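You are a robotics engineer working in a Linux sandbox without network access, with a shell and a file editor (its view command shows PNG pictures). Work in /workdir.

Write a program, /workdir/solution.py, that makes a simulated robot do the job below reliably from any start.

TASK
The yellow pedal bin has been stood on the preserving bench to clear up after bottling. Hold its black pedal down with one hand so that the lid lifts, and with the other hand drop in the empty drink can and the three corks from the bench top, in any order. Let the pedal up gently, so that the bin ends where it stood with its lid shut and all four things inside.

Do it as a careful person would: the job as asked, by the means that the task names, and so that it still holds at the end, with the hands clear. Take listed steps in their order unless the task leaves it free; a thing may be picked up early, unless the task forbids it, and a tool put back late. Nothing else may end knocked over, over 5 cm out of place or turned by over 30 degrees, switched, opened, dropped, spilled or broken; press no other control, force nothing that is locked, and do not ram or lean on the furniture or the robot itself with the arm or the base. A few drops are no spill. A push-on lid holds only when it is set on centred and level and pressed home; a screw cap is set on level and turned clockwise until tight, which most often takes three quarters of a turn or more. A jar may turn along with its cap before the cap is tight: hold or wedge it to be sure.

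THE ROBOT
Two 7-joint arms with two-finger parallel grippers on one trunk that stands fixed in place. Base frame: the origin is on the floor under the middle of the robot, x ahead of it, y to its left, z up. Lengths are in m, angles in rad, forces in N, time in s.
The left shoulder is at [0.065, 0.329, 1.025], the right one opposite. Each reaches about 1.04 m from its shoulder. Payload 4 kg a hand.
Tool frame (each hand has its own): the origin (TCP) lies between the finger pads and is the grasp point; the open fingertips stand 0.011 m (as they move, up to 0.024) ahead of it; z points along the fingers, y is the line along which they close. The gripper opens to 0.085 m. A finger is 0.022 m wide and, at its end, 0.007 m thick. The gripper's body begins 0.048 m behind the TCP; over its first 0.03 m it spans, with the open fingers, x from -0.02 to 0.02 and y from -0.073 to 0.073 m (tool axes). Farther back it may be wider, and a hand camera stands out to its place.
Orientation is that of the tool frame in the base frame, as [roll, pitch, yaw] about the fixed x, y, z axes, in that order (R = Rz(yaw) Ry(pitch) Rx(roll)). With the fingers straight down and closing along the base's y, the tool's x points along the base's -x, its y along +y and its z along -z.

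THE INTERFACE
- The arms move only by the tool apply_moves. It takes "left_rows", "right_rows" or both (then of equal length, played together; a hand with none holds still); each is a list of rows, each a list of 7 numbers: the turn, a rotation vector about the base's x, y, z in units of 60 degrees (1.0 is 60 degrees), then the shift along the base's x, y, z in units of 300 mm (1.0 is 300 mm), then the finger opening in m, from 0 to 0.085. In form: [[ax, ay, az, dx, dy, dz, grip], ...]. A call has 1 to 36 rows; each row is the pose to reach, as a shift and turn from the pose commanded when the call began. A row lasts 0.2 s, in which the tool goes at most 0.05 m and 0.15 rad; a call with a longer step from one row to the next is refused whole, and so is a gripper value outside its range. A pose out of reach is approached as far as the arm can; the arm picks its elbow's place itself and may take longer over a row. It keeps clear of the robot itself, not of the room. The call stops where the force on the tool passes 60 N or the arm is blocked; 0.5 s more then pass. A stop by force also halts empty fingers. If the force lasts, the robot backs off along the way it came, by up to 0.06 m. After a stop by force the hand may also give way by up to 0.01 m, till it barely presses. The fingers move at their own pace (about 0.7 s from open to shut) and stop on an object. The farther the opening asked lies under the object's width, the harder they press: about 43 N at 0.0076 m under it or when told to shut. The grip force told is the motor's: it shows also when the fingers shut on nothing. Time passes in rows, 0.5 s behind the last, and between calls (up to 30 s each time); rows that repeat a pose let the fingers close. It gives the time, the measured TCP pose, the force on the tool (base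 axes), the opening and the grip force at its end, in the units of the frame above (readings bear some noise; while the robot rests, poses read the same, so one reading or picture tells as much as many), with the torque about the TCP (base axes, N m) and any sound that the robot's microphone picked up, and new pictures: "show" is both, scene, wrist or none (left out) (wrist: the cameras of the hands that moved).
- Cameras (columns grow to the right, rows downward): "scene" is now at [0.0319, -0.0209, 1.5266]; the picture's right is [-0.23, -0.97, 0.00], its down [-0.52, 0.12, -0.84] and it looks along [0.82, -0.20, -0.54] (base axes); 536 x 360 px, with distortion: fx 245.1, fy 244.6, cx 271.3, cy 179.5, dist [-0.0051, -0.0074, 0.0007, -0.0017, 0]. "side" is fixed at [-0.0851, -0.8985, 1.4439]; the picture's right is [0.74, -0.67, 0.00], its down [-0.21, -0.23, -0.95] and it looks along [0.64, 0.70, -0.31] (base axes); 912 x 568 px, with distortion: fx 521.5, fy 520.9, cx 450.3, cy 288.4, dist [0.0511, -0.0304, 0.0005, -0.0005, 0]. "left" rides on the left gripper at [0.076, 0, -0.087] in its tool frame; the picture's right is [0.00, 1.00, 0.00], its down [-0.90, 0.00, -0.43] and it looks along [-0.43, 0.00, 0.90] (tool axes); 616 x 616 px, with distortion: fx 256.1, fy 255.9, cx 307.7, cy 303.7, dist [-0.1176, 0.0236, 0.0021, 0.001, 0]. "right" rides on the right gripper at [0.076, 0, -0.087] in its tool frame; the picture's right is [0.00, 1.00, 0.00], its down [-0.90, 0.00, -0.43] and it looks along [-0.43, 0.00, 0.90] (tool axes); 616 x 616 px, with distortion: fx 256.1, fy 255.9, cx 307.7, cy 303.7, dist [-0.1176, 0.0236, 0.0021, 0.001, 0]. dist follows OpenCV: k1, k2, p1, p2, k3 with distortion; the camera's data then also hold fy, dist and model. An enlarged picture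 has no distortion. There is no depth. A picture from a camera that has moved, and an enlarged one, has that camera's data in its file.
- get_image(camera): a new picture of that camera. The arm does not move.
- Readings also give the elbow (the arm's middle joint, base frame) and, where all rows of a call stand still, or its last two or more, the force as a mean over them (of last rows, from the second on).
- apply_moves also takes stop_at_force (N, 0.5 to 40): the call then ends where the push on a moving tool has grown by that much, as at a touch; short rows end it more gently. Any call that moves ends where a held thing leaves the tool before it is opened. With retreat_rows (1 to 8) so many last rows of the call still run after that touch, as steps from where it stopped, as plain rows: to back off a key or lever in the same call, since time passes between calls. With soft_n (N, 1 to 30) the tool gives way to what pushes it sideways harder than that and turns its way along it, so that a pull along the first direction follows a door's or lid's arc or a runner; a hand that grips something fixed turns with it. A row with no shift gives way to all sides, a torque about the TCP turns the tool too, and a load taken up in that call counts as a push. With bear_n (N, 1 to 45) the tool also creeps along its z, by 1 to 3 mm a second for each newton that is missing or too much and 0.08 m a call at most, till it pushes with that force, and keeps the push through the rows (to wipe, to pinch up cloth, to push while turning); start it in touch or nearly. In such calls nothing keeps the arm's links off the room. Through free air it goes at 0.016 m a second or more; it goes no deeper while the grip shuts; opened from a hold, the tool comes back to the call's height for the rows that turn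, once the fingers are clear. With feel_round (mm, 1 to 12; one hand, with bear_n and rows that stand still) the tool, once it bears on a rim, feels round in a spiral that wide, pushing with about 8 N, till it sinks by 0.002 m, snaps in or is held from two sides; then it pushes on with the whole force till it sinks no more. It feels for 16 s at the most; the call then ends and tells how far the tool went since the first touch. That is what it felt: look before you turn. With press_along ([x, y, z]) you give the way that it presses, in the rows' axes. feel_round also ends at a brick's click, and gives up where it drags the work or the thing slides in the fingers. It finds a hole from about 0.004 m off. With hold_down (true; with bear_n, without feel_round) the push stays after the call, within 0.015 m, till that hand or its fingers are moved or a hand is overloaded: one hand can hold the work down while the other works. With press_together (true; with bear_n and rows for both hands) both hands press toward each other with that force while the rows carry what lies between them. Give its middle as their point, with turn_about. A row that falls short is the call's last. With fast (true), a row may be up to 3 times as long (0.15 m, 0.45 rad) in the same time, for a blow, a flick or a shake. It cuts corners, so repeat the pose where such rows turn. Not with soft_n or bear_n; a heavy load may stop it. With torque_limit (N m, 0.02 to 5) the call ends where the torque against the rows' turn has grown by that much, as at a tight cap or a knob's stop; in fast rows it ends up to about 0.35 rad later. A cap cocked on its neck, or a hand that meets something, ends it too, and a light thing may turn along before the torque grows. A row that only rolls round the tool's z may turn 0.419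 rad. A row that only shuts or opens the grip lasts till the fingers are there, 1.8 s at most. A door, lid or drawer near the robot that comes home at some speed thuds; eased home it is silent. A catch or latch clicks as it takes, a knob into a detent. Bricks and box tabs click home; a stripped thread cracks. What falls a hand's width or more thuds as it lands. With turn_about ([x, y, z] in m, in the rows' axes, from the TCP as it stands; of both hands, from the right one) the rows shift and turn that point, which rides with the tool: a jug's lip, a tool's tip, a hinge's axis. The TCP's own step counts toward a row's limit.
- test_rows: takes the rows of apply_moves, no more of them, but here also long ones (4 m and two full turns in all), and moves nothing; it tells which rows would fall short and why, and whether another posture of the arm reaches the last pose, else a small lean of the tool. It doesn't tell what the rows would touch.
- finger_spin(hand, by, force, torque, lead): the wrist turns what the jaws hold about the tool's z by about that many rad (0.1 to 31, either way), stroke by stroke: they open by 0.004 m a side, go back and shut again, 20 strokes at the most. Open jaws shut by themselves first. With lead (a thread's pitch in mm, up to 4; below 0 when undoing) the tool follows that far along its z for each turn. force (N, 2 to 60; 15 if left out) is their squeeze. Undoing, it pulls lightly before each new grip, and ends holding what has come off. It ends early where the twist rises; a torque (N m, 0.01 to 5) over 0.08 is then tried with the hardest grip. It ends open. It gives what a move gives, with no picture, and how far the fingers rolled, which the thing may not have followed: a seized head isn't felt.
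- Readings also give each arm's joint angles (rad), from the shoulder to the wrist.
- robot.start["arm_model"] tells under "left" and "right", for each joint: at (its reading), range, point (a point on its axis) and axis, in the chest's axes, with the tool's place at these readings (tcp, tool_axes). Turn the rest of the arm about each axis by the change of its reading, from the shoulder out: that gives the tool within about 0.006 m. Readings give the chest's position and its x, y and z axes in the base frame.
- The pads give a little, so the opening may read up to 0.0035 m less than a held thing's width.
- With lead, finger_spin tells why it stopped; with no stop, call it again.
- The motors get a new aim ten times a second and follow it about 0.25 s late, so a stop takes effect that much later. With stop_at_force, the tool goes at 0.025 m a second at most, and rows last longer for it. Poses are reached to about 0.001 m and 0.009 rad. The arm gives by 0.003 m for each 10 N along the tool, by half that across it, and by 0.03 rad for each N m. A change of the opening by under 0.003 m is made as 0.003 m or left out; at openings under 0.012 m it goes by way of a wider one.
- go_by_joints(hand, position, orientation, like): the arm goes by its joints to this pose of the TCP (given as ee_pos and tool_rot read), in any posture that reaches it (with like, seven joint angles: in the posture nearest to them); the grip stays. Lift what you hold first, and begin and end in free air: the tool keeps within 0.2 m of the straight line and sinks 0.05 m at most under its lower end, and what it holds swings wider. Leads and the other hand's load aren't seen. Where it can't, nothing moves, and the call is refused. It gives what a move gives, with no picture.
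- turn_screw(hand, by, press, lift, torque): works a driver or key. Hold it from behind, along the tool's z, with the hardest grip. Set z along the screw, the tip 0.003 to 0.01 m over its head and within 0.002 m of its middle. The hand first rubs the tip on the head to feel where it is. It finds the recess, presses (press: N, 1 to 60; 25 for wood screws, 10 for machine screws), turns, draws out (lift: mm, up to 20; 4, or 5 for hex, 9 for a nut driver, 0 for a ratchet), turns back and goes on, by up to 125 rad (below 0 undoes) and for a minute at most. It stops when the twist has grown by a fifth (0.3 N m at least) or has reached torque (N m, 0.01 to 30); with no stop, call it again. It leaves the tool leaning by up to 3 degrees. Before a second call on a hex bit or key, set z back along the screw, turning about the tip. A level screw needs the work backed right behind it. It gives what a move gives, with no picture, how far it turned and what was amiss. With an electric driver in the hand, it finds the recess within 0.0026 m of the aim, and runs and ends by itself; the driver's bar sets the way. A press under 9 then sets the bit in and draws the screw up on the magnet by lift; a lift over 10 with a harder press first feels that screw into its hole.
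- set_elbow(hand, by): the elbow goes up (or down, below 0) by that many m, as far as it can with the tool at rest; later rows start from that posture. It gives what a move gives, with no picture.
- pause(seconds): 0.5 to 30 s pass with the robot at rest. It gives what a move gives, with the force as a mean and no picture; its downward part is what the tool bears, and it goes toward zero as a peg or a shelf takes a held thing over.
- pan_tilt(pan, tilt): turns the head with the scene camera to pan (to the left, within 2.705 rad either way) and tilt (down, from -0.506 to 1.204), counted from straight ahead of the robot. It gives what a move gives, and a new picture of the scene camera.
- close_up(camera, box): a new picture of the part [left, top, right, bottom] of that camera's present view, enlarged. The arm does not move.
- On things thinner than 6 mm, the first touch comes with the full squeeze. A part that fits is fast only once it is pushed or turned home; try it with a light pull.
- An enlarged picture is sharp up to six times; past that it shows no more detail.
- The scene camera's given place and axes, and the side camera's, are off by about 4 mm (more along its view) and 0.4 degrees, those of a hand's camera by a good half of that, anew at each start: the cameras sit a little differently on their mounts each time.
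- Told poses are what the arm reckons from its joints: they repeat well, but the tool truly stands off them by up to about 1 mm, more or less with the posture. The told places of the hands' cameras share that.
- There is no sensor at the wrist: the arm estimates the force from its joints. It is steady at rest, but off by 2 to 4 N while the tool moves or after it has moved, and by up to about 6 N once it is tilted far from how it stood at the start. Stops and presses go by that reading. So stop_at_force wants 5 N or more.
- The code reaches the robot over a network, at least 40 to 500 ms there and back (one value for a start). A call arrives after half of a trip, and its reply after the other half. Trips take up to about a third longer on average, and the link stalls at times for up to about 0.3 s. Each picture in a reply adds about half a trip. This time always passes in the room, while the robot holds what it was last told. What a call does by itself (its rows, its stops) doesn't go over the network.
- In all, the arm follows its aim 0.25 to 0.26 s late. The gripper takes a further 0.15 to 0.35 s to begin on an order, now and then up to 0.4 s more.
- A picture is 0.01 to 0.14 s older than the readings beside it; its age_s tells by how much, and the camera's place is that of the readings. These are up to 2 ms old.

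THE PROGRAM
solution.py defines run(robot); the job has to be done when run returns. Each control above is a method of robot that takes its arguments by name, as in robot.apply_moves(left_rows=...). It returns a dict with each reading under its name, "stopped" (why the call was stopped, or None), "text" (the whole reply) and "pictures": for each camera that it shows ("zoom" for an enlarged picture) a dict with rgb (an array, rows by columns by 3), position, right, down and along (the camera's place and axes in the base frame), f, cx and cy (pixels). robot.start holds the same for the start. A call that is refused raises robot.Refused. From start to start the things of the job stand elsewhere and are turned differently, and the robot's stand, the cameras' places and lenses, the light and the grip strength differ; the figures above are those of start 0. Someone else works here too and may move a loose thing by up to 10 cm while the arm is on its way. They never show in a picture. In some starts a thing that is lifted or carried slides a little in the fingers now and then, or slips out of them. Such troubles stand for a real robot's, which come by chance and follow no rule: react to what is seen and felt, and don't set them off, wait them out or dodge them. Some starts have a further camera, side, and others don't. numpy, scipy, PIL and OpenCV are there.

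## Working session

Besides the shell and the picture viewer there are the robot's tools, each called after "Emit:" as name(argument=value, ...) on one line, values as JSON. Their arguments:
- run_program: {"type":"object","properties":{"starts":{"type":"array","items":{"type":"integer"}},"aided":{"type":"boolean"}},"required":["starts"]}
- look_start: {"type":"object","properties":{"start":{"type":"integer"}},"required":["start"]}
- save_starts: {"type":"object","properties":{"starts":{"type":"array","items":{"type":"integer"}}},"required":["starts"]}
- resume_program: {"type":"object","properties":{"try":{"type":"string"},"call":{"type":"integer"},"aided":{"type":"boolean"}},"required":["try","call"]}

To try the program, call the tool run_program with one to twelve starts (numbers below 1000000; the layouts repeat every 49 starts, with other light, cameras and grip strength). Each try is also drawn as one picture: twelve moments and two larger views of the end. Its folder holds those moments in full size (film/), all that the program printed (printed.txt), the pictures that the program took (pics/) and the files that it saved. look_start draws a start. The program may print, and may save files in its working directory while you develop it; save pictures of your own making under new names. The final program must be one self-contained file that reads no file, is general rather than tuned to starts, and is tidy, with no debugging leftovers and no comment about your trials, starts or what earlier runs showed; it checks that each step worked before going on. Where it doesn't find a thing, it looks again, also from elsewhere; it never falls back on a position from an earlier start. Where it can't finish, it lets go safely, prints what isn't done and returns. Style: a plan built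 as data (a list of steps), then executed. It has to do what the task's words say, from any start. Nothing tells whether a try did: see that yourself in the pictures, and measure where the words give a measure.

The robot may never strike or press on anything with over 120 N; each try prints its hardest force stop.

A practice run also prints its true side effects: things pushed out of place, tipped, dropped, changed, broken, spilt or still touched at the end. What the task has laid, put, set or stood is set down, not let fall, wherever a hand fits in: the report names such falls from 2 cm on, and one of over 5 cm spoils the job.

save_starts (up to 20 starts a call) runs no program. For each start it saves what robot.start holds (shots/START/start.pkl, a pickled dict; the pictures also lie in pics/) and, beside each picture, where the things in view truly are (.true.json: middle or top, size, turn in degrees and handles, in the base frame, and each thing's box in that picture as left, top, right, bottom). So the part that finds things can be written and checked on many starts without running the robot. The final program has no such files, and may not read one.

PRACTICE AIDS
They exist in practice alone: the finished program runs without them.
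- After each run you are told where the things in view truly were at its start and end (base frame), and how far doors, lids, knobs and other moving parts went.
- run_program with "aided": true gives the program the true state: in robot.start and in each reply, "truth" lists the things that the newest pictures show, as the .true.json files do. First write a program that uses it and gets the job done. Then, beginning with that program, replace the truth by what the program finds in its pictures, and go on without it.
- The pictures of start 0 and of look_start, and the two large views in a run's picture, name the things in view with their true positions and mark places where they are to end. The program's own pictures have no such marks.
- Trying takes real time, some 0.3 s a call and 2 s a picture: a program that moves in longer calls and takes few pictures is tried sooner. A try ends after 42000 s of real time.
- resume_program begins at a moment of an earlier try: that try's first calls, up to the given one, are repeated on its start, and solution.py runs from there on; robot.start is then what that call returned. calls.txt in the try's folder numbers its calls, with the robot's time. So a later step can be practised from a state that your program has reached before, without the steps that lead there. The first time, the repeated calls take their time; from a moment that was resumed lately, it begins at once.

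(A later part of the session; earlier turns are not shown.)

Emit:
run_program(starts=[56,57,59,60,61,62,63,64,65,66,67,69], aided=true)

```text
start 56: the program ran to its end; ended at 368 s after 155 calls; force stops 0; side effects: none; picture: runs/023_start56/film.png
truly, at the start (base frame, m): empty lemonade can middle [0.546, -0.564, 0.917], turned -69.0 degrees; yellow recycling bin middle [0.895, 0.048, 1.032], turned 20.0 degrees; cork middle [0.515, -0.179, 0.881], turned 50.0 degrees; cork middle [0.49, 0.155, 0.881], turned 63.0 degrees; cork middle [0.678, 0.141, 0.881], turned 66.0 degrees; vinegar cruet middle [0.55, 0.24, 0.902], turned -90.0 degrees; lettuce middle [0.55, 0.6, 0.906], turned -90.0 degrees; vinegar crock tap middle [0.765, 0.38, 1.043], turned to 0.0 degrees (shut 0.0, open 90.0)
truly, at the end (base frame, m): empty lemonade can middle [0.822, 0.074, 0.941], turned 7.0 degrees; yellow recycling bin middle [0.895, 0.048, 1.032], turned 20.0 degrees; cork middle [0.982, 0.035, 0.896], turned 94.0 degrees; cork middle [0.983, 0.077, 0.896], turned 88.0 degrees; cork middle [0.941, 0.136, 0.896], turned 68.0 degrees; lettuce middle [0.55, 0.6, 0.906], turned -90.0 degrees
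truly, parts that move: vinegar crock tap turns from 0 (shut) to 90 (open) degrees: 0 at the start, 0 to 0 on the way, 0 at the end; can crusher lever turns from 0 (shut) to 85 (open) degrees: 85 at the start, 85 to 85 on the way, 85 at the end; yellow recycling bin pedal turns from 0 (shut) to 6 (open) degrees: -0 at the start, -0 to 6.5 on the way, -0 at the end; yellow recycling bin lid turns from 0 (shut) to 94 (open) degrees: -0 at the start, -0 to 68.2 on the way, -0 at the end; empty preserving jar lid turns from 0 (shut) to 115 (open) degrees: -0 at the start, -0 to -0 on the way, -0 at the end
Done.
real 809 cpu 10 calls 155

start 57: the program ran to its end; ended at 325 s after 147 calls; force stops 0; side effects: none; picture: runs/023_start57/film.png
truly, at the start (base frame, m): empty lemonade can middle [0.538, -0.583, 0.917], turned -144.0 degrees; yellow recycling bin middle [0.894, 0.005, 1.032], turned -155.0 degrees; cork middle [0.512, -0.024, 0.881], turned -31.0 degrees; cork middle [0.523, 0.286, 0.881], turned 6.0 degrees; cork middle [0.598, 0.076, 0.881], turned -20.0 degrees; vinegar cruet middle [0.6, 0.228, 0.902], turned -90.0 degrees; lettuce middle [0.6, 0.55, 0.906], turned -90.0 degrees
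truly, at the end (base frame, m): empty lemonade can middle [0.854, 0.038, 0.917], turned -93.0 degrees; yellow recycling bin middle [0.894, 0.005, 1.032], turned -155.0 degrees; cork middle [0.848, 0.084, 0.896], turned -76.0 degrees; cork middle [0.793, -0.015, 0.905], turned -124.0 degrees; cork middle [0.934, -0.083, 0.896], turned 114.0 degrees
truly, parts that move: vinegar crock tap turns from 0 (shut) to 90 (open) degrees: 0 at the start, 0 to 0 on the way, 0 at the end; yellow recycling bin pedal turns from 0 (shut) to 6 (open) degrees: -0 at the start, -0 to 6.5 on the way, -0 at the end; empty preserving jar lid turns from 0 (shut) to 115 (open) degrees: -0 at the start, -0 to -0 on the way, -0 at the end; yellow recycling bin lid turns from 0 (shut) to 94 (open) degrees: -0 at the start, -0 to 68.2 on the way, -0 at the end; jar of mirabelles clip turns from 0 (shut) to 110 (open) degrees: -0 at the start, -0 to -0 on the way, -0 at the end; empty preserving jar lid turns from 0 (shut) to 115 (open) degrees: -0 at the start, -0 to -0 on the way, -0 at the end; empty preserving jar lid turns from 0 (shut) to 115 (open) degrees: -0 at the start, -0 to -0 on the way, -0 at the end; can crusher lever turns from 0 (shut) to 85 (open) degrees: 85 at the start, 85 to 85 on the way, 85 at the end
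Done.
real 730 cpu 8 calls 147

start 59: the program ran to its end; ended at 362 s after 181 calls; force stops 0; side effects: none; picture: runs/023_start59/film.png
truly, at the start (base frame, m): empty lemonade can middle [0.65, -0.322, 0.917], turned -131.0 degrees; yellow recycling bin middle [0.817, -0.094, 1.032], turned -68.0 degrees; cork middle [0.576, -0.137, 0.881], turned 146.0 degrees; cork middle [0.611, 0.307, 0.881], turned -180.0 degrees; cork middle [0.524, 0.204, 0.881], turned 148.0 degrees; vinegar cruet middle [0.6, 0.233, 0.902], turned -90.0 degrees; yellow recycling bin pedal middle [0.678, -0.149, 0.899], turned to -0.0 degrees (shut 0.0, open 6.0); lettuce middle [0.6, 0.65, 0.906], turned -90.0 degrees
truly, at the end (base frame, m): empty lemonade can middle [0.831, -0.109, 0.941], turned -129.0 degrees; yellow recycling bin middle [0.817, -0.094, 1.032], turned -68.0 degrees; cork middle [0.724, -0.089, 0.896], turned -108.0 degrees; cork middle [0.729, -0.066, 0.907], turned -96.0 degrees; cork middle [0.752, -0.027, 0.896], turned -6.0 degrees
truly, parts that move: yellow recycling bin pedal turns from 0 (shut) to 6 (open) degrees: -0 at the start, -0 to 6.5 on the way, -0 at the end; yellow recycling bin lid turns from 0 (shut) to 94 (open) degrees: -0 at the start, -0 to 68.2 on the way, -0 at the end; vinegar crock tap turns from 0 (shut) to 90 (open) degrees: 0 at the start, 0 to 0 on the way, 0 at the end; can crusher lever turns from 0 (shut) to 85 (open) degrees: 85 at the start, 85 to 85 on the way, 85 at the end; empty preserving jar lid turns from 0 (shut) to 115 (open) degrees: -0 at the start, -0 to -0 on the way, -0 at the end; jar of mirabelles clip turns from 0 (shut) to 110 (open) degrees: -0 at the start, -0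 to -0 on the way, -0 at the end; jar of ratatouille clip turns from 0 (shut) to 110 (open) degrees: -0 at the start, -0 to -0 on the way, -0 at the end; jar of stewed apple clip turns from 0 (shut) to 110 (open) degrees: -0 at the start, -0 to -0 on the way, -0 at the end
Done.
real 781 cpu 16 calls 181

start 60: the program ran to its end; ended at 328 s after 149 calls; force stops 0; side effects: none; picture: runs/023_start60/film.png
truly, at the start (base frame, m): empty lemonade can middle [0.589, -0.231, 0.917], turned -139.0 degrees; yellow recycling bin middle [0.912, 0.075, 1.032], turned -49.0 degrees; cork middle [0.596, 0.242, 0.881], turned 86.0 degrees; cork middle [0.468, 0.19, 0.881], turned 59.0 degrees; cork middle [0.635, 0.015, 0.881], turned -111.0 degrees; vinegar cruet middle [0.617, 0.36, 0.902], turned -90.0 degrees; lettuce middle [0.55, 0.6, 0.906], turned -90.0 degrees; vinegar crock tap middle [0.765, 0.38, 1.043], turned to 0.0 degrees (shut 0.0, open 90.0)
truly, at the end (base frame, m): empty lemonade can middle [0.853, 0.095, 0.917], turned -158.0 degrees; yellow recycling bin middle [0.903, 0.091, 1.032], turned -41.0 degrees; cork middle [0.802, 0.09, 0.896], turned 0.0 degrees; cork middle [0.909, 0.147, 0.896], turned -161.0 degrees; cork middle [0.994, 0.066, 0.896], turned 33.0 degrees; lettuce middle [0.55, 0.6, 0.906], turned -90.0 degrees
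truly, parts that move: vinegar crock tap turns from 0 (shut) to 90 (open) degrees: 0 at the start, 0 to 0 on the way, 0 at the end; yellow recycling bin pedal turns from 0 (shut) to 6 (open) degrees: -0 at the start, -0 to 6.5 on the way, -0 at the end; can crusher lever turns from 0 (shut) to 85 (open) degrees: 85 at the start, 85 to 85 on the way, 85 at the end; yellow recycling bin lid turns from 0 (shut) to 94 (open) degrees: -0 at the start, -0 to 58.8 on the way, -0 at the end; empty preserving jar lid turns from 0 (shut) to 115 (open) degrees: -0 at the start, -0 to -0 on the way, -0 at the end
Done.
real 758 cpu 13 calls 149

start 61: the program ran to its end; ended at 340 s after 151 calls; force stops 0; side effects: none; picture: runs/023_start61/film.png
truly, at the start (base frame, m): empty lemonade can middle [0.558, -0.065, 0.917], turned -98.0 degrees; yellow recycling bin middle [0.827, 0.08, 1.032], turned -76.0 degrees; cork middle [0.563, 0.229, 0.881], turned -61.0 degrees; cork middle [0.501, 0.216, 0.881], turned 87.0 degrees; cork middle [0.523, 0.352, 0.881], turned 116.0 degrees; vinegar cruet middle [0.55, 0.485, 0.902], turned -90.0 degrees; lettuce middle [0.55, 0.6, 0.906], turned -90.0 degrees; vinegar crock tap middle [0.765, 0.38, 1.043], turned to 0.0 degrees (shut 0.0, open 90.0)
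truly, at the end (base frame, m): empty lemonade can middle [0.872, 0.055, 0.917], turned -117.0 degrees; yellow recycling bin middle [0.827, 0.08, 1.032], turned -77.0 degrees; cork middle [0.8, 0.128, 0.896], turned -180.0 degrees; cork middle [0.737, 0.084, 0.896], turned 57.0 degrees; cork middle [0.756, 0.119, 0.896], turned 80.0 degrees; lettuce middle [0.55, 0.6, 0.906], turned -90.0 degrees; vinegar cruet middle [0.55, 0.485, 0.902], turned -90.0 degrees
truly, parts that move: vinegar crock tap turns from 0 (shut) to 90 (open) degrees: 0 at the start, 0 to 0 on the way, 0 at the end; yellow recycling bin pedal turns from 0 (shut) to 6 (open) degrees: -0 at the start, -0 to 6.5 on the way, -0 at the end; yellow recycling bin lid turns from 0 (shut) to 94 (open) degrees: -0 at the start, -0 to 68.2 on the way, -0 at the end; empty preserving jar lid turns from 0 (shut) to 115 (open) degrees: -0 at the start, -0 to -0 on the way, -0 at the end; jar of cherries clip turns from 0 (shut) to 110 (open) degrees: -0 at the start, -0 to -0 on the way, -0 at the end; jar of mirabelles clip turns from 0 (shut) to 110 (open) degrees: -0 at the start, -0 to -0 on the way, -0 at the end; jar of cherries clip turns from 0 (shut) to 110 (open) degrees: -0 at the start, -0 to -0 on the way, -0 at the end; jar of cherries clip turns from 0 (shut) to 110 (open) degrees: -0 at the start, -0 to -0 on the way, -0 at the end
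Done.
real 708 cpu 12 calls 151

start 62: the program ran to its end; ended at 364 s after 166 calls; force stops 0; side effects: none; picture: runs/023_start62/film.png
truly, at the start (base frame, m): empty lemonade can middle [0.594, -0.427, 0.917], turned 168.0 degrees; yellow recycling bin middle [0.848, -0.131, 1.032], turned 6.0 degrees; cork middle [0.569, -0.11, 0.881], turned -119.0 degrees; cork middle [0.616, 0.133, 0.881], turned -74.0 degrees; cork middle [0.638, 0.0, 0.881], turned -2.0 degrees; vinegar cruet middle [0.6, 0.279, 0.902], turned -90.0 degrees; lettuce middle [0.6, 0.55, 0.906], turned -90.0 degrees
truly, at the end (base frame, m): empty lemonade can middle [0.845, -0.078, 0.917], turned 130.0 degrees; yellow recycling bin middle [0.848, -0.131, 1.032], turned 6.0 degrees; cork middle [0.942, -0.171, 0.905], turned -120.0 degrees; cork middle [0.925, -0.188, 0.905], turned -59.0 degrees; cork middle [0.889, -0.214, 0.896], turned -30.0 degrees; lettuce middle [0.6, 0.55, 0.906], turned -90.0 degrees
truly, parts that move: yellow recycling bin pedal turns from 0 (shut) to 6 (open) degrees: -0 at the start, -0 to 6.5 on the way, -0 at the end; can crusher lever turns from 0 (shut) to 85 (open) degrees: 85 at the start, 85 to 85 on the way, 85 at the end; yellow recycling bin lid turns from 0 (shut) to 94 (open) degrees: -0 at the start, -0 to 68.2 on the way, -0 at the end; vinegar crock tap turns from 0 (shut) to 90 (open) degrees: 0 at the start, 0 to 0 on the way, 0 at the end; jar of stewed apple clip turns from 0 (shut) to 110 (open) degrees: -0 at the start, -0 to -0 on the way, -0 at the end; jar of mirabelles clip turns from 0 (shut) to 110 (open) degrees: -0 at the start, -0 to -0 on the way, -0 at the end; jar of ratatouille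 clip turns from 0 (shut) to 110 (open) degrees: -0 at the start, -0 to -0 on the way, -0 at the end; empty preserving jar lid turns from 0 (shut) to 115 (open) degrees: -0 at the start, -0 to -0 on the way, -0 at the end
Done.
real 786 cpu 11 calls 166

start 63: the program ran to its end; ended at 339 s after 151 calls; force stops 0; side effects: none; picture: runs/023_start63/film.png
truly, at the start (base frame, m): empty lemonade can middle [0.5, -0.203, 0.917], turned 86.0 degrees; yellow recycling bin middle [0.875, 0.047, 1.032], turned 26.0 degrees; cork middle [0.59, 0.311, 0.881], turned -103.0 degrees; cork middle [0.501, 0.443, 0.881], turned -173.0 degrees; cork middle [0.587, 0.168, 0.881], turned -141.0 degrees; vinegar cruet middle [0.55, 0.524, 0.902], turned -90.0 degrees; vinegar crock tap middle [0.765, 0.43, 1.043], turned to 0.0 degrees (shut 0.0, open 90.0); lettuce middle [0.55, 0.65, 0.906], turned -90.0 degrees
truly, at the end (base frame, m): empty lemonade can middle [0.912, 0.012, 0.941], turned 169.0 degrees; yellow recycling bin middle [0.875, 0.047, 1.032], turned 26.0 degrees; cork middle [0.869, 0.06, 0.905], turned -102.0 degrees; cork middle [0.782, 0.047, 0.896], turned 138.0 degrees; cork middle [0.795, 0.003, 0.896], turned -63.0 degrees; vinegar cruet middle [0.55, 0.524, 0.902], turned -90.0 degrees; lettuce middle [0.55, 0.65, 0.906], turned -90.0 degrees
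truly, parts that move: vinegar crock tap turns from 0 (shut) to 90 (open) degrees: 0 at the start, 0 to 0 on the way, 0 at the end; can crusher lever turns from 0 (shut) to 85 (open) degrees: 85 at the start, 85 to 85 on the way, 85 at the end; yellow recycling bin pedal turns from 0 (shut) to 6 (open) degrees: -0 at the start, -0 to 6.5 on the way, -0 at the end; yellow recycling bin lid turns from 0 (shut) to 94 (open) degrees: -0 at the start, -0 to 68.2 on the way, -0 at the end; jar of mirabelles clip turns from 0 (shut) to 110 (open) degrees: -0 at the start, -0 to -0 on the way, -0 at the end; jar of ratatouille clip turns from 0 (shut) to 110 (open) degrees: -0 at the start, -0 to -0 on the way, -0 at the end; jar of stewed apple clip turns from 0 (shut) to 110 (open) degrees: -0 at the start, -0 to -0 on the way, -0 at the end; jar of mirabelles lid turns from 0 (shut) to 115 (open) degrees: -0 at the start, -0 to -0 on the way, -0 at the end
Done.
real 704 cpu 9 calls 151

start 64: the program ran to its end; ended at 347 s after 169 calls; force stops 0; side effects: none; picture: runs/023_start64/film.png
truly, at the start (base frame, m): empty lemonade can middle [0.53, -0.23, 0.917], turned 177.0 degrees; yellow recycling bin middle [0.687, 0.078, 1.032], turned -110.0 degrees; cork middle [0.483, 0.054, 0.881], turned 69.0 degrees; cork middle [0.551, 0.327, 0.881], turned 151.0 degrees; cork middle [0.631, 0.33, 0.881], turned -123.0 degrees; vinegar cruet middle [0.55, 0.481, 0.902], turned -90.0 degrees; yellow recycling bin pedal middle [0.546, 0.13, 0.899], turned to -0.0 degrees (shut 0.0, open 6.0); lettuce middle [0.55, 0.6, 0.906], turned -90.0 degrees; vinegar crock tap middle [0.765, 0.38, 1.043], turned to 0.0 degrees (shut 0.0, open 90.0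); yellow recycling bin lid middle [0.686, 0.078, 1.223], turned to -0.0 degrees (shut 0.0, open 94.0)
truly, at the end (base frame, m): empty lemonade can middle [0.725, 0.04, 0.917], turned -160.0 degrees; yellow recycling bin middle [0.687, 0.078, 1.032], turned -110.0 degrees; cork middle [0.614, 0.127, 0.896], turned 66.0 degrees; cork middle [0.667, 0.132, 0.896], turned 130.0 degrees; cork middle [0.595, 0.073, 0.896], turned -177.0 degrees; lettuce middle [0.55, 0.6, 0.906], turned -90.0 degrees; vinegar cruet middle [0.55, 0.481, 0.902], turned -90.0 degrees
truly, parts that move: yellow recycling bin pedal turns from 0 (shut) to 6 (open) degrees: -0 at the start, -0 to 6.5 on the way, -0 at the end; vinegar crock tap turns from 0 (shut) to 90 (open) degrees: 0 at the start, 0 to 0 on the way, 0 at the end; yellow recycling bin lid turns from 0 (shut) to 94 (open) degrees: -0 at the start, -0 to 68.2 on the way, -0 at the end; empty preserving jar lid turns from 0 (shut) to 115 (open) degrees: -0 at the start, -0 to -0 on the way, -0 at the end; empty preserving jar clip turns from 0 (shut) to 110 (open) degrees: -0 at the start, -0 to -0 on the way, -0 at the end; empty preserving jar lid turns from 0 (shut) to 115 (open) degrees: -0 at the start, -0 to -0 on the way, -0 at the end; empty preserving jar lid turns from 0 (shut) to 115 (open) degrees: -0 at the start, -0 to -0 on the way, -0 at the end; salad spinner lid turns from 0 (shut) to 100 (open) degrees: -0 at the start, -0 to -0 on the way, -0 at the end
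Done.
real 766 cpu 14 calls 169

start 65: the program ran to its end; ended at 335 s after 158 calls; force stops 0; side effects: none; picture: runs/023_start65/film.png
truly, at the start (base frame, m): empty lemonade can middle [0.544, -0.502, 0.917], turned -122.0 degrees; yellow recycling bin middle [0.908, -0.107, 1.032], turned -176.0 degrees; cork middle [0.596, -0.09, 0.881], turned 113.0 degrees; cork middle [0.479, 0.154, 0.881], turned 179.0 degrees; cork middle [0.746, 0.21, 0.881], turned -145.0 degrees; vinegar cruet middle [0.55, 0.247, 0.902], turned -90.0 degrees; lettuce middle [0.55, 0.6, 0.906], turned -90.0 degrees; vinegar crock tap middle [0.765, 0.38, 1.043], turned to 0.0 degrees (shut 0.0, open 90.0)
truly, at the end (base frame, m): empty lemonade can middle [0.86, -0.125, 0.917], turned -94.0 degrees; yellow recycling bin middle [0.908, -0.107, 1.032], turned -177.0 degrees; cork middle [0.901, -0.026, 0.896], turned -92.0 degrees; cork middle [0.811, -0.07, 0.905], turned 48.0 degrees; cork middle [0.907, -0.065, 0.896], turned 87.0 degrees; lettuce middle [0.55, 0.6, 0.906], turned -90.0 degrees
truly, parts that move: vinegar crock tap turns from 0 (shut) to 90 (open) degrees: 0 at the start, 0 to 0 on the way, 0 at the end; empty preserving jar lid turns from 0 (shut) to 115 (open) degrees: -0 at the start, -0 to -0 on the way, -0 at the end; yellow recycling bin pedal turns from 0 (shut) to 6 (open) degrees: -0 at the start, -0 to 6.5 on the way, -0 at the end; yellow recycling bin lid turns from 0 (shut) to 94 (open) degrees: -0 at the start, -0 to 68.2 on the way, -0 at the end; jar of stewed apple clip turns from 0 (shut) to 110 (open) degrees: -0 at the start, -0 to -0 on the way, -0 at the end; can crusher lever turns from 0 (shut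) to 85 (open) degrees: 85 at the start, 85 to 85 on the way, 85 at the end
Done.
real 729 cpu 10 calls 158

start 66: the program ran to its end; ended at 566 s after 264 calls; force stops 0; side effects: none; picture: runs/023_start66/film.png
truly, at the start (base frame, m): empty lemonade can middle [0.535, -0.476, 0.917], turned -50.0 degrees; yellow recycling bin middle [0.696, -0.093, 1.032], turned 167.0 degrees; cork middle [0.554, 0.228, 0.881], turned 117.0 degrees; cork middle [0.483, 0.152, 0.881], turned -111.0 degrees; cork middle [0.739, 0.248, 0.881], turned 37.0 degrees; vinegar cruet middle [0.55, 0.303, 0.902], turned -90.0 degrees; lettuce middle [0.55, 0.6, 0.906], turned -90.0 degrees; vinegar crock tap middle [0.765, 0.38, 1.043], turned to 0.0 degrees (shut 0.0, open 90.0); yellow recycling bin lid middle [0.696, -0.092, 1.223], turned to -0.0 degrees (shut 0.0, open 94.0)
truly, at the end (base frame, m): empty lemonade can middle [0.663, -0.067, 0.917], turned -127.0 degrees; yellow recycling bin middle [0.696, -0.093, 1.032], turned 167.0 degrees; cork middle [0.63, -0.107, 0.896], turned -4.0 degrees; cork middle [0.779, -0.06, 0.896], turned -56.0 degrees; cork middle [0.602, -0.109, 0.896], turned -13.0 degrees; lettuce middle [0.55, 0.6, 0.906], turned -90.0 degrees
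truly, parts that move: vinegar crock tap turns from 0 (shut) to 90 (open) degrees: 0 at the start, 0 to 0 on the way, 0 at the end; yellow recycling bin lid turns from 0 (shut) to 94 (open) degrees: -0 at the start, -0 to 68.2 on the way, -0 at the end; empty preserving jar lid turns from 0 (shut) to 115 (open) degrees: -0 at the start, -0 to -0 on the way, -0 at the end; yellow recycling bin pedal turns from 0 (shut) to 6 (open) degrees: -0 at the start, -0 to 6.5 on the way, -0 at the end; empty preserving jar clip turns from 0 (shut) to 110 (open) degrees: -0 at the start, -0 to -0 on the way, -0 at the end; empty preserving jar lid turns from 0 (shut) to 115 (open) degrees: -0 at the start, -0 to -0 on the way, -0 at the end; empty preserving jar lid turns from 0 (shut) to 115 (open) degrees: -0 at the start, -0 to -0 on the way, -0 at the end; can crusher lever turns from 0 (shut) to 85 (open) degrees: 85 at the start, 85 to 85 on the way, 85 at the end
drop_in: there is no clear way for the arm
Done.
real 1190 cpu 23 calls 264

start 67: the program ran to its end; ended at 653 s after 318 calls; force stops 0; side effects: none; picture: runs/023_start67/film.png
truly, at the start (base frame, m): empty lemonade can middle [0.501, -0.303, 0.917], turned -174.0 degrees; yellow recycling bin middle [0.818, -0.006, 1.032], turned 156.0 degrees; cork middle [0.597, -0.087, 0.881], turned -21.0 degrees; cork middle [0.474, 0.104, 0.881], turned 76.0 degrees; cork middle [0.652, 0.346, 0.881], turned 123.0 degrees; vinegar cruet middle [0.55, 0.314, 0.902], turned -90.0 degrees; vinegar crock tap middle [0.765, 0.43, 1.043], turned to 0.0 degrees (shut 0.0, open 90.0); lettuce middle [0.55, 0.65, 0.906], turned -90.0 degrees
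truly, at the end (base frame, m): empty lemonade can middle [0.756, -0.004, 0.917], turned 20.0 degrees; yellow recycling bin middle [0.819, -0.002, 1.032], turned 158.0 degrees; cork middle [0.849, 0.033, 0.896], turned -89.0 degrees; cork middle [0.817, 0.089, 0.896], turned 168.0 degrees; cork middle [0.905, 0.007, 0.896], turned -114.0 degrees; lettuce middle [0.55, 0.65, 0.906], turned -90.0 degrees
truly, parts that move: vinegar crock tap turns from 0 (shut) to 90 (open) degrees: 0 at the start, 0 to 0 on the way, 0 at the end; empty preserving jar lid turns from 0 (shut) to 115 (open) degrees: -0 at the start, -0 to -0 on the way, -0 at the end; yellow recycling bin pedal turns from 0 (shut) to 6 (open) degrees: -0 at the start, -0 to 6.5 on the way, -0 at the end; empty preserving jar lid turns from 0 (shut) to 115 (open) degrees: -0 at the start, -0 to -0 on the way, -0 at the end; empty preserving jar clip turns from 0 (shut) to 110 (open) degrees: -0 at the start, -0 to -0 on the way, -0 at the end; yellow recycling bin lid turns from 0 (shut) to 94 (open) degrees: -0 at the start, -0 to 68.2 on the way, -0 at the end; empty preserving jar lid turns from 0 (shut) to 115 (open) degrees: -0 at the start, -0 to -0 on the way, -0 at the end; jar of cherries clip turns from 0 (shut) to 110 (open) degrees: -0 at the start, -0 to -0 on the way, -0 at the end
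drop_in: the lid has come down
Done.
real 1344 cpu 22 calls 318

start 69: the program ran to its end; ended at 343 s after 164 calls; force stops 0; side effects: none; picture: runs/023_start69/film.png
truly, at the start (base frame, m): empty lemonade can middle [0.654, -0.298, 0.917], turned 110.0 degrees; yellow recycling bin middle [0.87, -0.061, 1.032], turned -172.0 degrees; cork middle [0.664, 0.264, 0.881], turned 172.0 degrees; cork middle [0.583, 0.157, 0.881], turned 41.0 degrees; cork middle [0.514, 0.267, 0.881], turned -134.0 degrees; vinegar cruet middle [0.6, 0.431, 0.902], turned -90.0 degrees; lettuce middle [0.6, 0.6, 0.906], turned -90.0 degrees
truly, at the end (base frame, m): empty lemonade can middle [0.83, -0.122, 0.917], turned -123.0 degrees; yellow recycling bin middle [0.87, -0.061, 1.032], turned -172.0 degrees; cork middle [0.847, -0.008, 0.896], turned -84.0 degrees; cork middle [0.79, -0.01, 0.896], turned -178.0 degrees; cork middle [0.779, -0.048, 0.896], turned -74.0 degrees
truly, parts that move: vinegar crock tap turns from 0 (shut) to 90 (open) degrees: 0 at the start, 0 to 0 on the way, 0 at the end; yellow recycling bin pedal turns from 0 (shut) to 6 (open) degrees: -0 at the start, -0 to 6.5 on the way, -0 at the end; empty preserving jar lid turns from 0 (shut) to 115 (open) degrees: -0 at the start, -0 to -0 on the way, -0 at the end; empty preserving jar clip turns from 0 (shut) to 110 (open) degrees: -0 at the start, -0 to -0 on the way, -0 at the end; yellow recycling bin lid turns from 0 (shut) to 94 (open) degrees: -0 at the start, -0 to 68.2 on the way, -0 at the end; empty preserving jar lid turns from 0 (shut) to 115 (open) degrees: -0 at the start, -0 to -0 on the way, -0 at the end; empty preserving jar lid turns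 from 0 (shut) to 115 (open) degrees: -0 at the start, -0 to -0 on the way, -0 at the end; jar of mirabelles clip turns from 0 (shut) to 110 (open) degrees: -0 at the start, -0 to -0 on the way, -0 at the end
Done.
real 751 cpu 12 calls 164
```

```bash
cd /workdir; for s in 60 66 67; do echo "=== $s"; cut -c1-250 runs/023_start$s/trace.txt | grep -v '^ease\|^squeeze\|^arc\|^cruet' | sed 's/Thing(kind=//g; s/array//g; s/np.float64//g'; done;  for d in runs/023_*; do awk -v D=$d '/^step ease_pedal_up/{e=1;n=0;s="";th=0} e&&/^ease/{n++; s=s sprintf(" %.1f",$2*1000)} e&&/heard/{s=s " <<thud>>"; th=1} /^step park/{if(e&&n){print D, th?"THUD":"quiet", s}; e=0}' $d/trace.txt; done
```

```text
=== 60
step get_ready [] 0.0
step survey [] 17.6
crock [0.896 0.392] 0.3964265167980808
Approach(turn=(0.0), pedal_hand='right', cost=(3.5908825270097484), moves=[('right', 'can', xy=([ 0.603, -0.236]), lying=None, rough=True), ([ 0.529, -0.086]))], things=['cork', xy=([0.471, 0.1
step move_over ['right', 'can', xy=([ 0.603, -0.236]), lying=None, rough=True), ([ 0.529, -0.086])] 19.4
head error [-0.012  0.005]
head error [ 0.013 -0.011]
step press_pedal ['right'] 51.8
press 0.9343 0.8968557521937308 [-0.5  1.   2.7]
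press 0.93 0.8968557521937308 [-1.   0.2  2.9]
press 0.9279 0.8968557521937308 [-1.7 -0.9  6. ]
press 0.9277 0.8968557521937308 [-3.5 -2.1 10.9]
press 0.9276 0.8968557521937308 [-5.6 -2.6 15.3]
press 0.9241 0.8968557521937308 [-5.8 -1.6 16.5]
press 0.9181 0.8968557521937308 [-6.3 -2.3 15. ]
press 0.9109 0.8968557521937308 [-4.7 -1.9 13.3]
   [ 41 apply_moves 77.9 None ['heard: click'] ]
press 0.9081 0.8968557521937308 [-6.6 -2.7 15.6]
press 0.908 0.8968557521937308 [-8.7 -3.9 20.7]
press 0.9079 0.8968557521937308 [-10.8  -5.   25.4]
press 0.9032 0.8968557521937308 [-0.1 -1.8 25.2]
press 0.9031 0.8968557521937308 [-2.8 -3.  30.6]
press 0.9002 0.8968557521937308 [-2.2 -2.6 30.9]
press 0.8976 0.8968557521937308 [-2.1 -3.3 32.5]
   [ 48 apply_moves 87.6 stopped in row 3 (right hand): the arm was blocked; the commanded pose is now the measured one [] ]
press 0.9023 0.8968557521937308 [-3.5 -2.1  7.8]
step drop_in ['left', 'cork', xy=([0.471, 0.185]), lying=None, rough=False)] 88.9
   [ 65 apply_moves 120.5 None ['heard: thud'] ]
step drop_in ['left', 'cork', xy=([0.637, 0.014]), lying=None, rough=False)] 122.5
   [ 80 apply_moves 151.7 None ['heard: thud'] ]
step drop_in ['left', 'cork', xy=([0.597, 0.239]), lying=None, rough=False)] 153.7
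   [ 97 apply_moves 187.3 None ['heard: thud'] ]
step drop_in ['left', 'can', xy=([ 0.528, -0.085]), lying=None, rough=False)] 189.2
   [ 115 apply_moves 222.5 None ['heard: thud'] ]
step put_back [] 224.4
step park [] 224.4
step ease_pedal_up [] 243.5
step park [] 312.5
step check_lid_shut [] 322.6
step survey [] 324.0
Approach(turn=0.0, pedal_hand='', cost=10.0, moves=[], things=[])
step turn_back [] 325.3
step park [] 325.3
=== 66
step get_ready [] 0.0
step survey [] 17.3
crock [0.903 0.387] 0.2966969946915714
crock [0.903 0.386] 0.3076268808295413
Approach(turn=(0.0), pedal_hand='left', cost=(5.8895722244313236), moves=[('left', 'cork', xy=([0.752, 0.251]), lying=None, rough=True), ([ 0.57, -0.33]))], things=['cork', xy=([0.495, 0.156]),
step move_over ['left', 'cork', xy=([0.752, 0.251]), lying=None, rough=True), ([ 0.57, -0.33])] 31.2
head error [-0.013 -0.001]
head error [ 0.004 -0.001]
head error [-0.003 -0.001]
step press_pedal ['left'] 102.5
press 0.9346 0.8968557521937308 [ 4.1 -0.3 -1.3]
press 0.9298 0.8968557521937308 [ 3.5 -0.8 -0.2]
press 0.9278 0.8968557521937308 [ 2.1 -0.4  1.7]
press 0.9276 0.8968557521937308 [-0.1  0.6  7.7]
press 0.9267 0.8968557521937308 [-1.5  1.4 12.3]
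press 0.9211 0.8968557521937308 [-0.7  2.4 13.1]
press 0.9152 0.8968557521937308 [ 0.1  1.9 12.9]
   [ 70 apply_moves 139.8 None ['heard: click'] ]
press 0.9086 0.8968557521937308 [ 1.4  1.  10. ]
press 0.9012 0.8968557521937308 [ 0.9 -0.3  6.8]
press 0.8993 0.8968557521937308 [-0.7  1.2 11. ]
press 0.8992 0.8968557521937308 [-2.6  2.3 16.5]
step drop_in ['right', 'cork', xy=([0.483, 0.153]), lying=None, rough=True)] 144.7
head error [-0.001  0.002]
   [ 91 apply_moves 181.1 None ['heard: thud'] ]
step drop_in ['right', 'cork', xy=([0.554, 0.228]), lying=None, rough=False)] 183.3
   [ 113 apply_moves 236.4 None ['heard: thud, thud'] ]
step drop_in ['right', 'can', xy=([ 0.535, -0.48 ]), lying=None, rough=False)] 238.3
step put_back [] 266.0
step park [] 275.5
step ease_pedal_up [] 280.1
step park [] 348.4
step check_lid_shut [] 357.5
step survey [] 358.7
Approach(turn=(0.0), pedal_hand='left', cost=(1.3231410287212435), moves=[], things=['cork', xy=([ 0.566, -0.329]), lying=None, rough=True), 'can', xy=([ 0.534, -0.475]), lying=None, rough=True)])
step press_pedal ['left'] 360.1
press 0.9345 0.8968557521937308 [ 3.5 -0.1 -0.9]
press 0.9299 0.8968557521937308 [ 3.3 -1.4 -1.8]
press 0.9276 0.8968557521937308 [ 3.1 -1.   2.6]
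press 0.9275 0.8968557521937308 [ 0.9 -0.2  8.5]
press 0.9268 0.8968557521937308 [-0.7  0.5 13.1]
press 0.922 0.8968557521937308 [-1.9  1.5 13.3]
press 0.9161 0.8968557521937308 [-0.2  0.8 12.5]
   [ 180 apply_moves 387.9 None ['heard: click'] ]
press 0.9096 0.8968557521937308 [-0.1  0.7  9.2]
press 0.9023 0.8968557521937308 [ 1.5 -2.1  7. ]
press 0.8991 0.8968557521937308 [ 0.6 -0.5 10.3]
press 0.899 0.8968557521937308 [-1.4  0.7 15.2]
step drop_in ['right', 'cork', xy=([ 0.566, -0.329]), lying=None, rough=True)] 392.8
head error [0.003 0.001]
   [ 200 apply_moves 424.6 None ['heard: thud, thud'] ]
step drop_in ['right', 'can', xy=([ 0.535, -0.474]), lying=None, rough=False)] 426.5
   [ 229 apply_moves 478.6 None ['heard: thud'] ]
step put_back [] 480.6
step park [] 480.6
step ease_pedal_up [] 492.3
step park [] 552.7
step check_lid_shut [] 561.9
step survey [] 563.1
Approach(turn=0.0, pedal_hand='', cost=10.0, moves=[], things=[])
step turn_back [] 564.4
step park [] 564.4
=== 67
step get_ready [] 0.0
step survey [] 16.7
crock [0.898 0.435] 0.30107313918424644
Approach(turn=(0.0), pedal_hand='left', cost=(5.746489150184717), moves=[('left', 'cork', xy=([0.661, 0.345]), lying=None, rough=True), ([0.612, 0.193]))], things=['cork', xy=([0.483, 0.104]), 
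step move_over ['left', 'cork', xy=([0.661, 0.345]), lying=None, rough=True), ([0.612, 0.193])] 18.3
head error [-0.008  0.   ]
step press_pedal ['left'] 48.8
press 0.932 0.894 [-2.6 -3.3  3.3]
press 0.9263 0.894 [-1.2 -3.4  3. ]
press 0.9253 0.894 [-2.4 -2.2  6.3]
press 0.9252 0.894 [-4.5 -1.3 11. ]
press 0.925 0.894 [-6.6 -0.6 15.6]
press 0.9219 0.894 [-8.2  0.  18.7]
press 0.9158 0.894 [-8.6 -0.5 17.5]
press 0.9095 0.894 [-8.  -0.9 14.2]
   [ 44 apply_moves 73.9 None ['heard: click'] ]
press 0.9014 0.894 [-5.5 -2.3 11.8]
press 0.8973 0.894 [-7.2 -2.2 13.5]
press 0.8972 0.894 [-9.6 -1.3 17.9]
step drop_in ['right', 'cork', xy=([0.475, 0.104]), lying=None, rough=True)] 77.2
head error [-0.002 -0.001]
   [ 62 apply_moves 106.9 None ['heard: thud'] ]
step drop_in ['right', 'can', xy=([ 0.503, -0.307]), lying=None, rough=True)] 108.6
head error [-0.004  0.004]
step put_back [] 147.9
step park [] 167.5
step ease_pedal_up [] 172.1
step park [] 244.7
step check_lid_shut [] 255.4
step survey [] 256.5
Approach(turn=(15.0), pedal_hand='left', cost=(4.402988399477973), moves=[], things=['can', xy=([ 0.498, -0.303]), lying=None, rough=True), 'cork', xy=([ 0.592, -0.083]), lying=None, rough=True), Th
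step turn_bin [(15.0)] 257.6
stroke 17 [[79.86, 0.96, -50.14, 26.0, -90.0], [-100.14, 0.96, 57.36, 14.0, 0.0]] turned 16.5 off [-0.001  0.001]
step press_pedal ['left'] 329.4
press 0.9345 0.8968557521937308 [-2.4 -3.5  3.3]
press 0.9298 0.8968557521937308 [-0.3 -2.8  1.6]
press 0.9276 0.8968557521937308 [-0.9 -2.3  5.7]
press 0.9275 0.8968557521937308 [-3.6 -1.5 10.7]
press 0.9274 0.8968557521937308 [-5.9 -0.9 15.5]
press 0.9244 0.8968557521937308 [-7.5 -0.4 17.2]
press 0.9189 0.8968557521937308 [-6.8 -0.5 17.5]
press 0.9124 0.8968557521937308 [-6.6 -0.7 16.1]
   [ 177 apply_moves 352.8 None ['heard: click'] ]
press 0.9048 0.8968557521937308 [-4.4 -1.4 12.8]
press 0.899 0.8968557521937308 [-4.8 -2.7 12.6]
press 0.8989 0.8968557521937308 [-7.3 -1.9 18. ]
step drop_in ['right', 'can', xy=([ 0.498, -0.303]), lying=None, rough=True)] 356.1
head error [ 0.001 -0.   ]
   [ 198 apply_moves 391.3 None ['heard: thud'] ]
step drop_in ['right', 'cork', xy=([ 0.597, -0.089]), lying=None, rough=False)] 393.0
   [ 220 apply_moves 432.3 None ['heard: thud'] ]
step drop_in ['right', 'cork', xy=([0.606, 0.197]), lying=None, rough=True)] 434.1
head error [ 0.003 -0.005]
   [ 238 apply_moves 470.7 None ['heard: thud, thud'] ]
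step put_back [] 472.4
step park [] 472.4
step ease_pedal_up [] 486.2
step park [] 558.7
step check_lid_shut [] 567.5
step survey [] 568.6
Approach(turn=0.0, pedal_hand='', cost=10.0, moves=[], things=[])
step turn_back [] 569.7
stroke -19 [[99.73, 0.96, -50.27, 26.0, -90.0], [-80.27, 0.96, 57.23, 14.0, 0.0]] turned -5.3 off [-0.001 -0.002]
stroke 7 [[79.67, 0.96, -50.33, 26.0, -90.0], [-100.33, 0.96, 49.67, 26.0, 90.0]] turned 2.6 off [-0.002 -0.001]
step park [] 653.2
runs/023_start56 quiet  27.9 27.8 27.7 27.6 27.5 27.3 26.1 21.4 15.6 10.5 6.3 2.0 0.3 0.2 0.1 0.0 -1.1
runs/023_start57 quiet  28.0 27.9 27.8 27.8 27.6 27.0 23.4 19.1 14.6 10.0 6.6 3.1 -0.2 -1.0 -1.1 -1.2
runs/023_start59 quiet  28.0 27.9 27.8 27.8 27.6 26.8 22.4 19.1 15.3 11.9 8.4 4.9 1.8 -0.5 -0.9 -1.0
runs/023_start60 quiet  25.3 25.3 22.7 18.4 13.4 9.8 6.0 2.5 0.7 0.6 0.5 0.4 -2.6
runs/023_start61 quiet  28.0 27.9 27.8 27.7 27.6 27.0 23.8 19.3 15.4 11.1 7.5 4.7 1.2 -0.7 -0.8 -0.8
runs/023_start62 quiet  28.2 28.2 28.1 28.0 27.9 27.8 24.6 18.8 14.0 10.0 6.6 2.7 0.1 0.0 -0.1 -0.2 -1.5
runs/023_start63 quiet  28.0 27.9 27.8 27.7 27.6 27.3 24.5 18.2 12.6 8.2 4.5 0.8 -0.2 -0.3 -0.4 -0.5 -2.5
runs/023_start64 quiet  27.8 27.7 27.6 27.6 27.4 26.6 22.7 18.9 15.3 11.7 8.3 4.8 1.2 -0.9 -1.0 -1.1 -2.7
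runs/023_start65 quiet  28.0 28.0 27.8 27.8 27.7 27.6 27.5 23.3 17.8 12.9 9.5 5.2 0.7 -0.8 -0.8 -0.9 -1.0 -2.6
runs/023_start66 quiet  27.8 27.8 27.7 27.6 27.5 27.3 24.6 19.8 16.0 12.2 8.6 5.1 1.3 -0.6 -0.7 -0.7 -1.8
runs/023_start66 quiet  28.0 27.9 27.9 27.5 27.4 27.2 24.2 19.4 15.7 12.7 8.3 4.4 0.7 -0.7 -0.8 -0.9
runs/023_start67 quiet  28.2 28.1 28.0 27.9 27.8 27.7 26.0 20.8 15.8 11.1 7.9 3.5 0.2 0.1 0.0 -0.1 -1.2
runs/023_start67 quiet  28.1 28.1 28.0 27.9 27.8 27.1 22.8 18.0 12.8 9.2 6.0 2.2 -0.5 -0.6 -0.7 -0.7 -2.7
runs/023_start69 quiet  28.1 28.0 27.9 27.9 27.8 27.4 24.3 19.4 14.6 10.2 6.4 2.6 0.0 -0.4 -0.4 -0.5 -2.7
```

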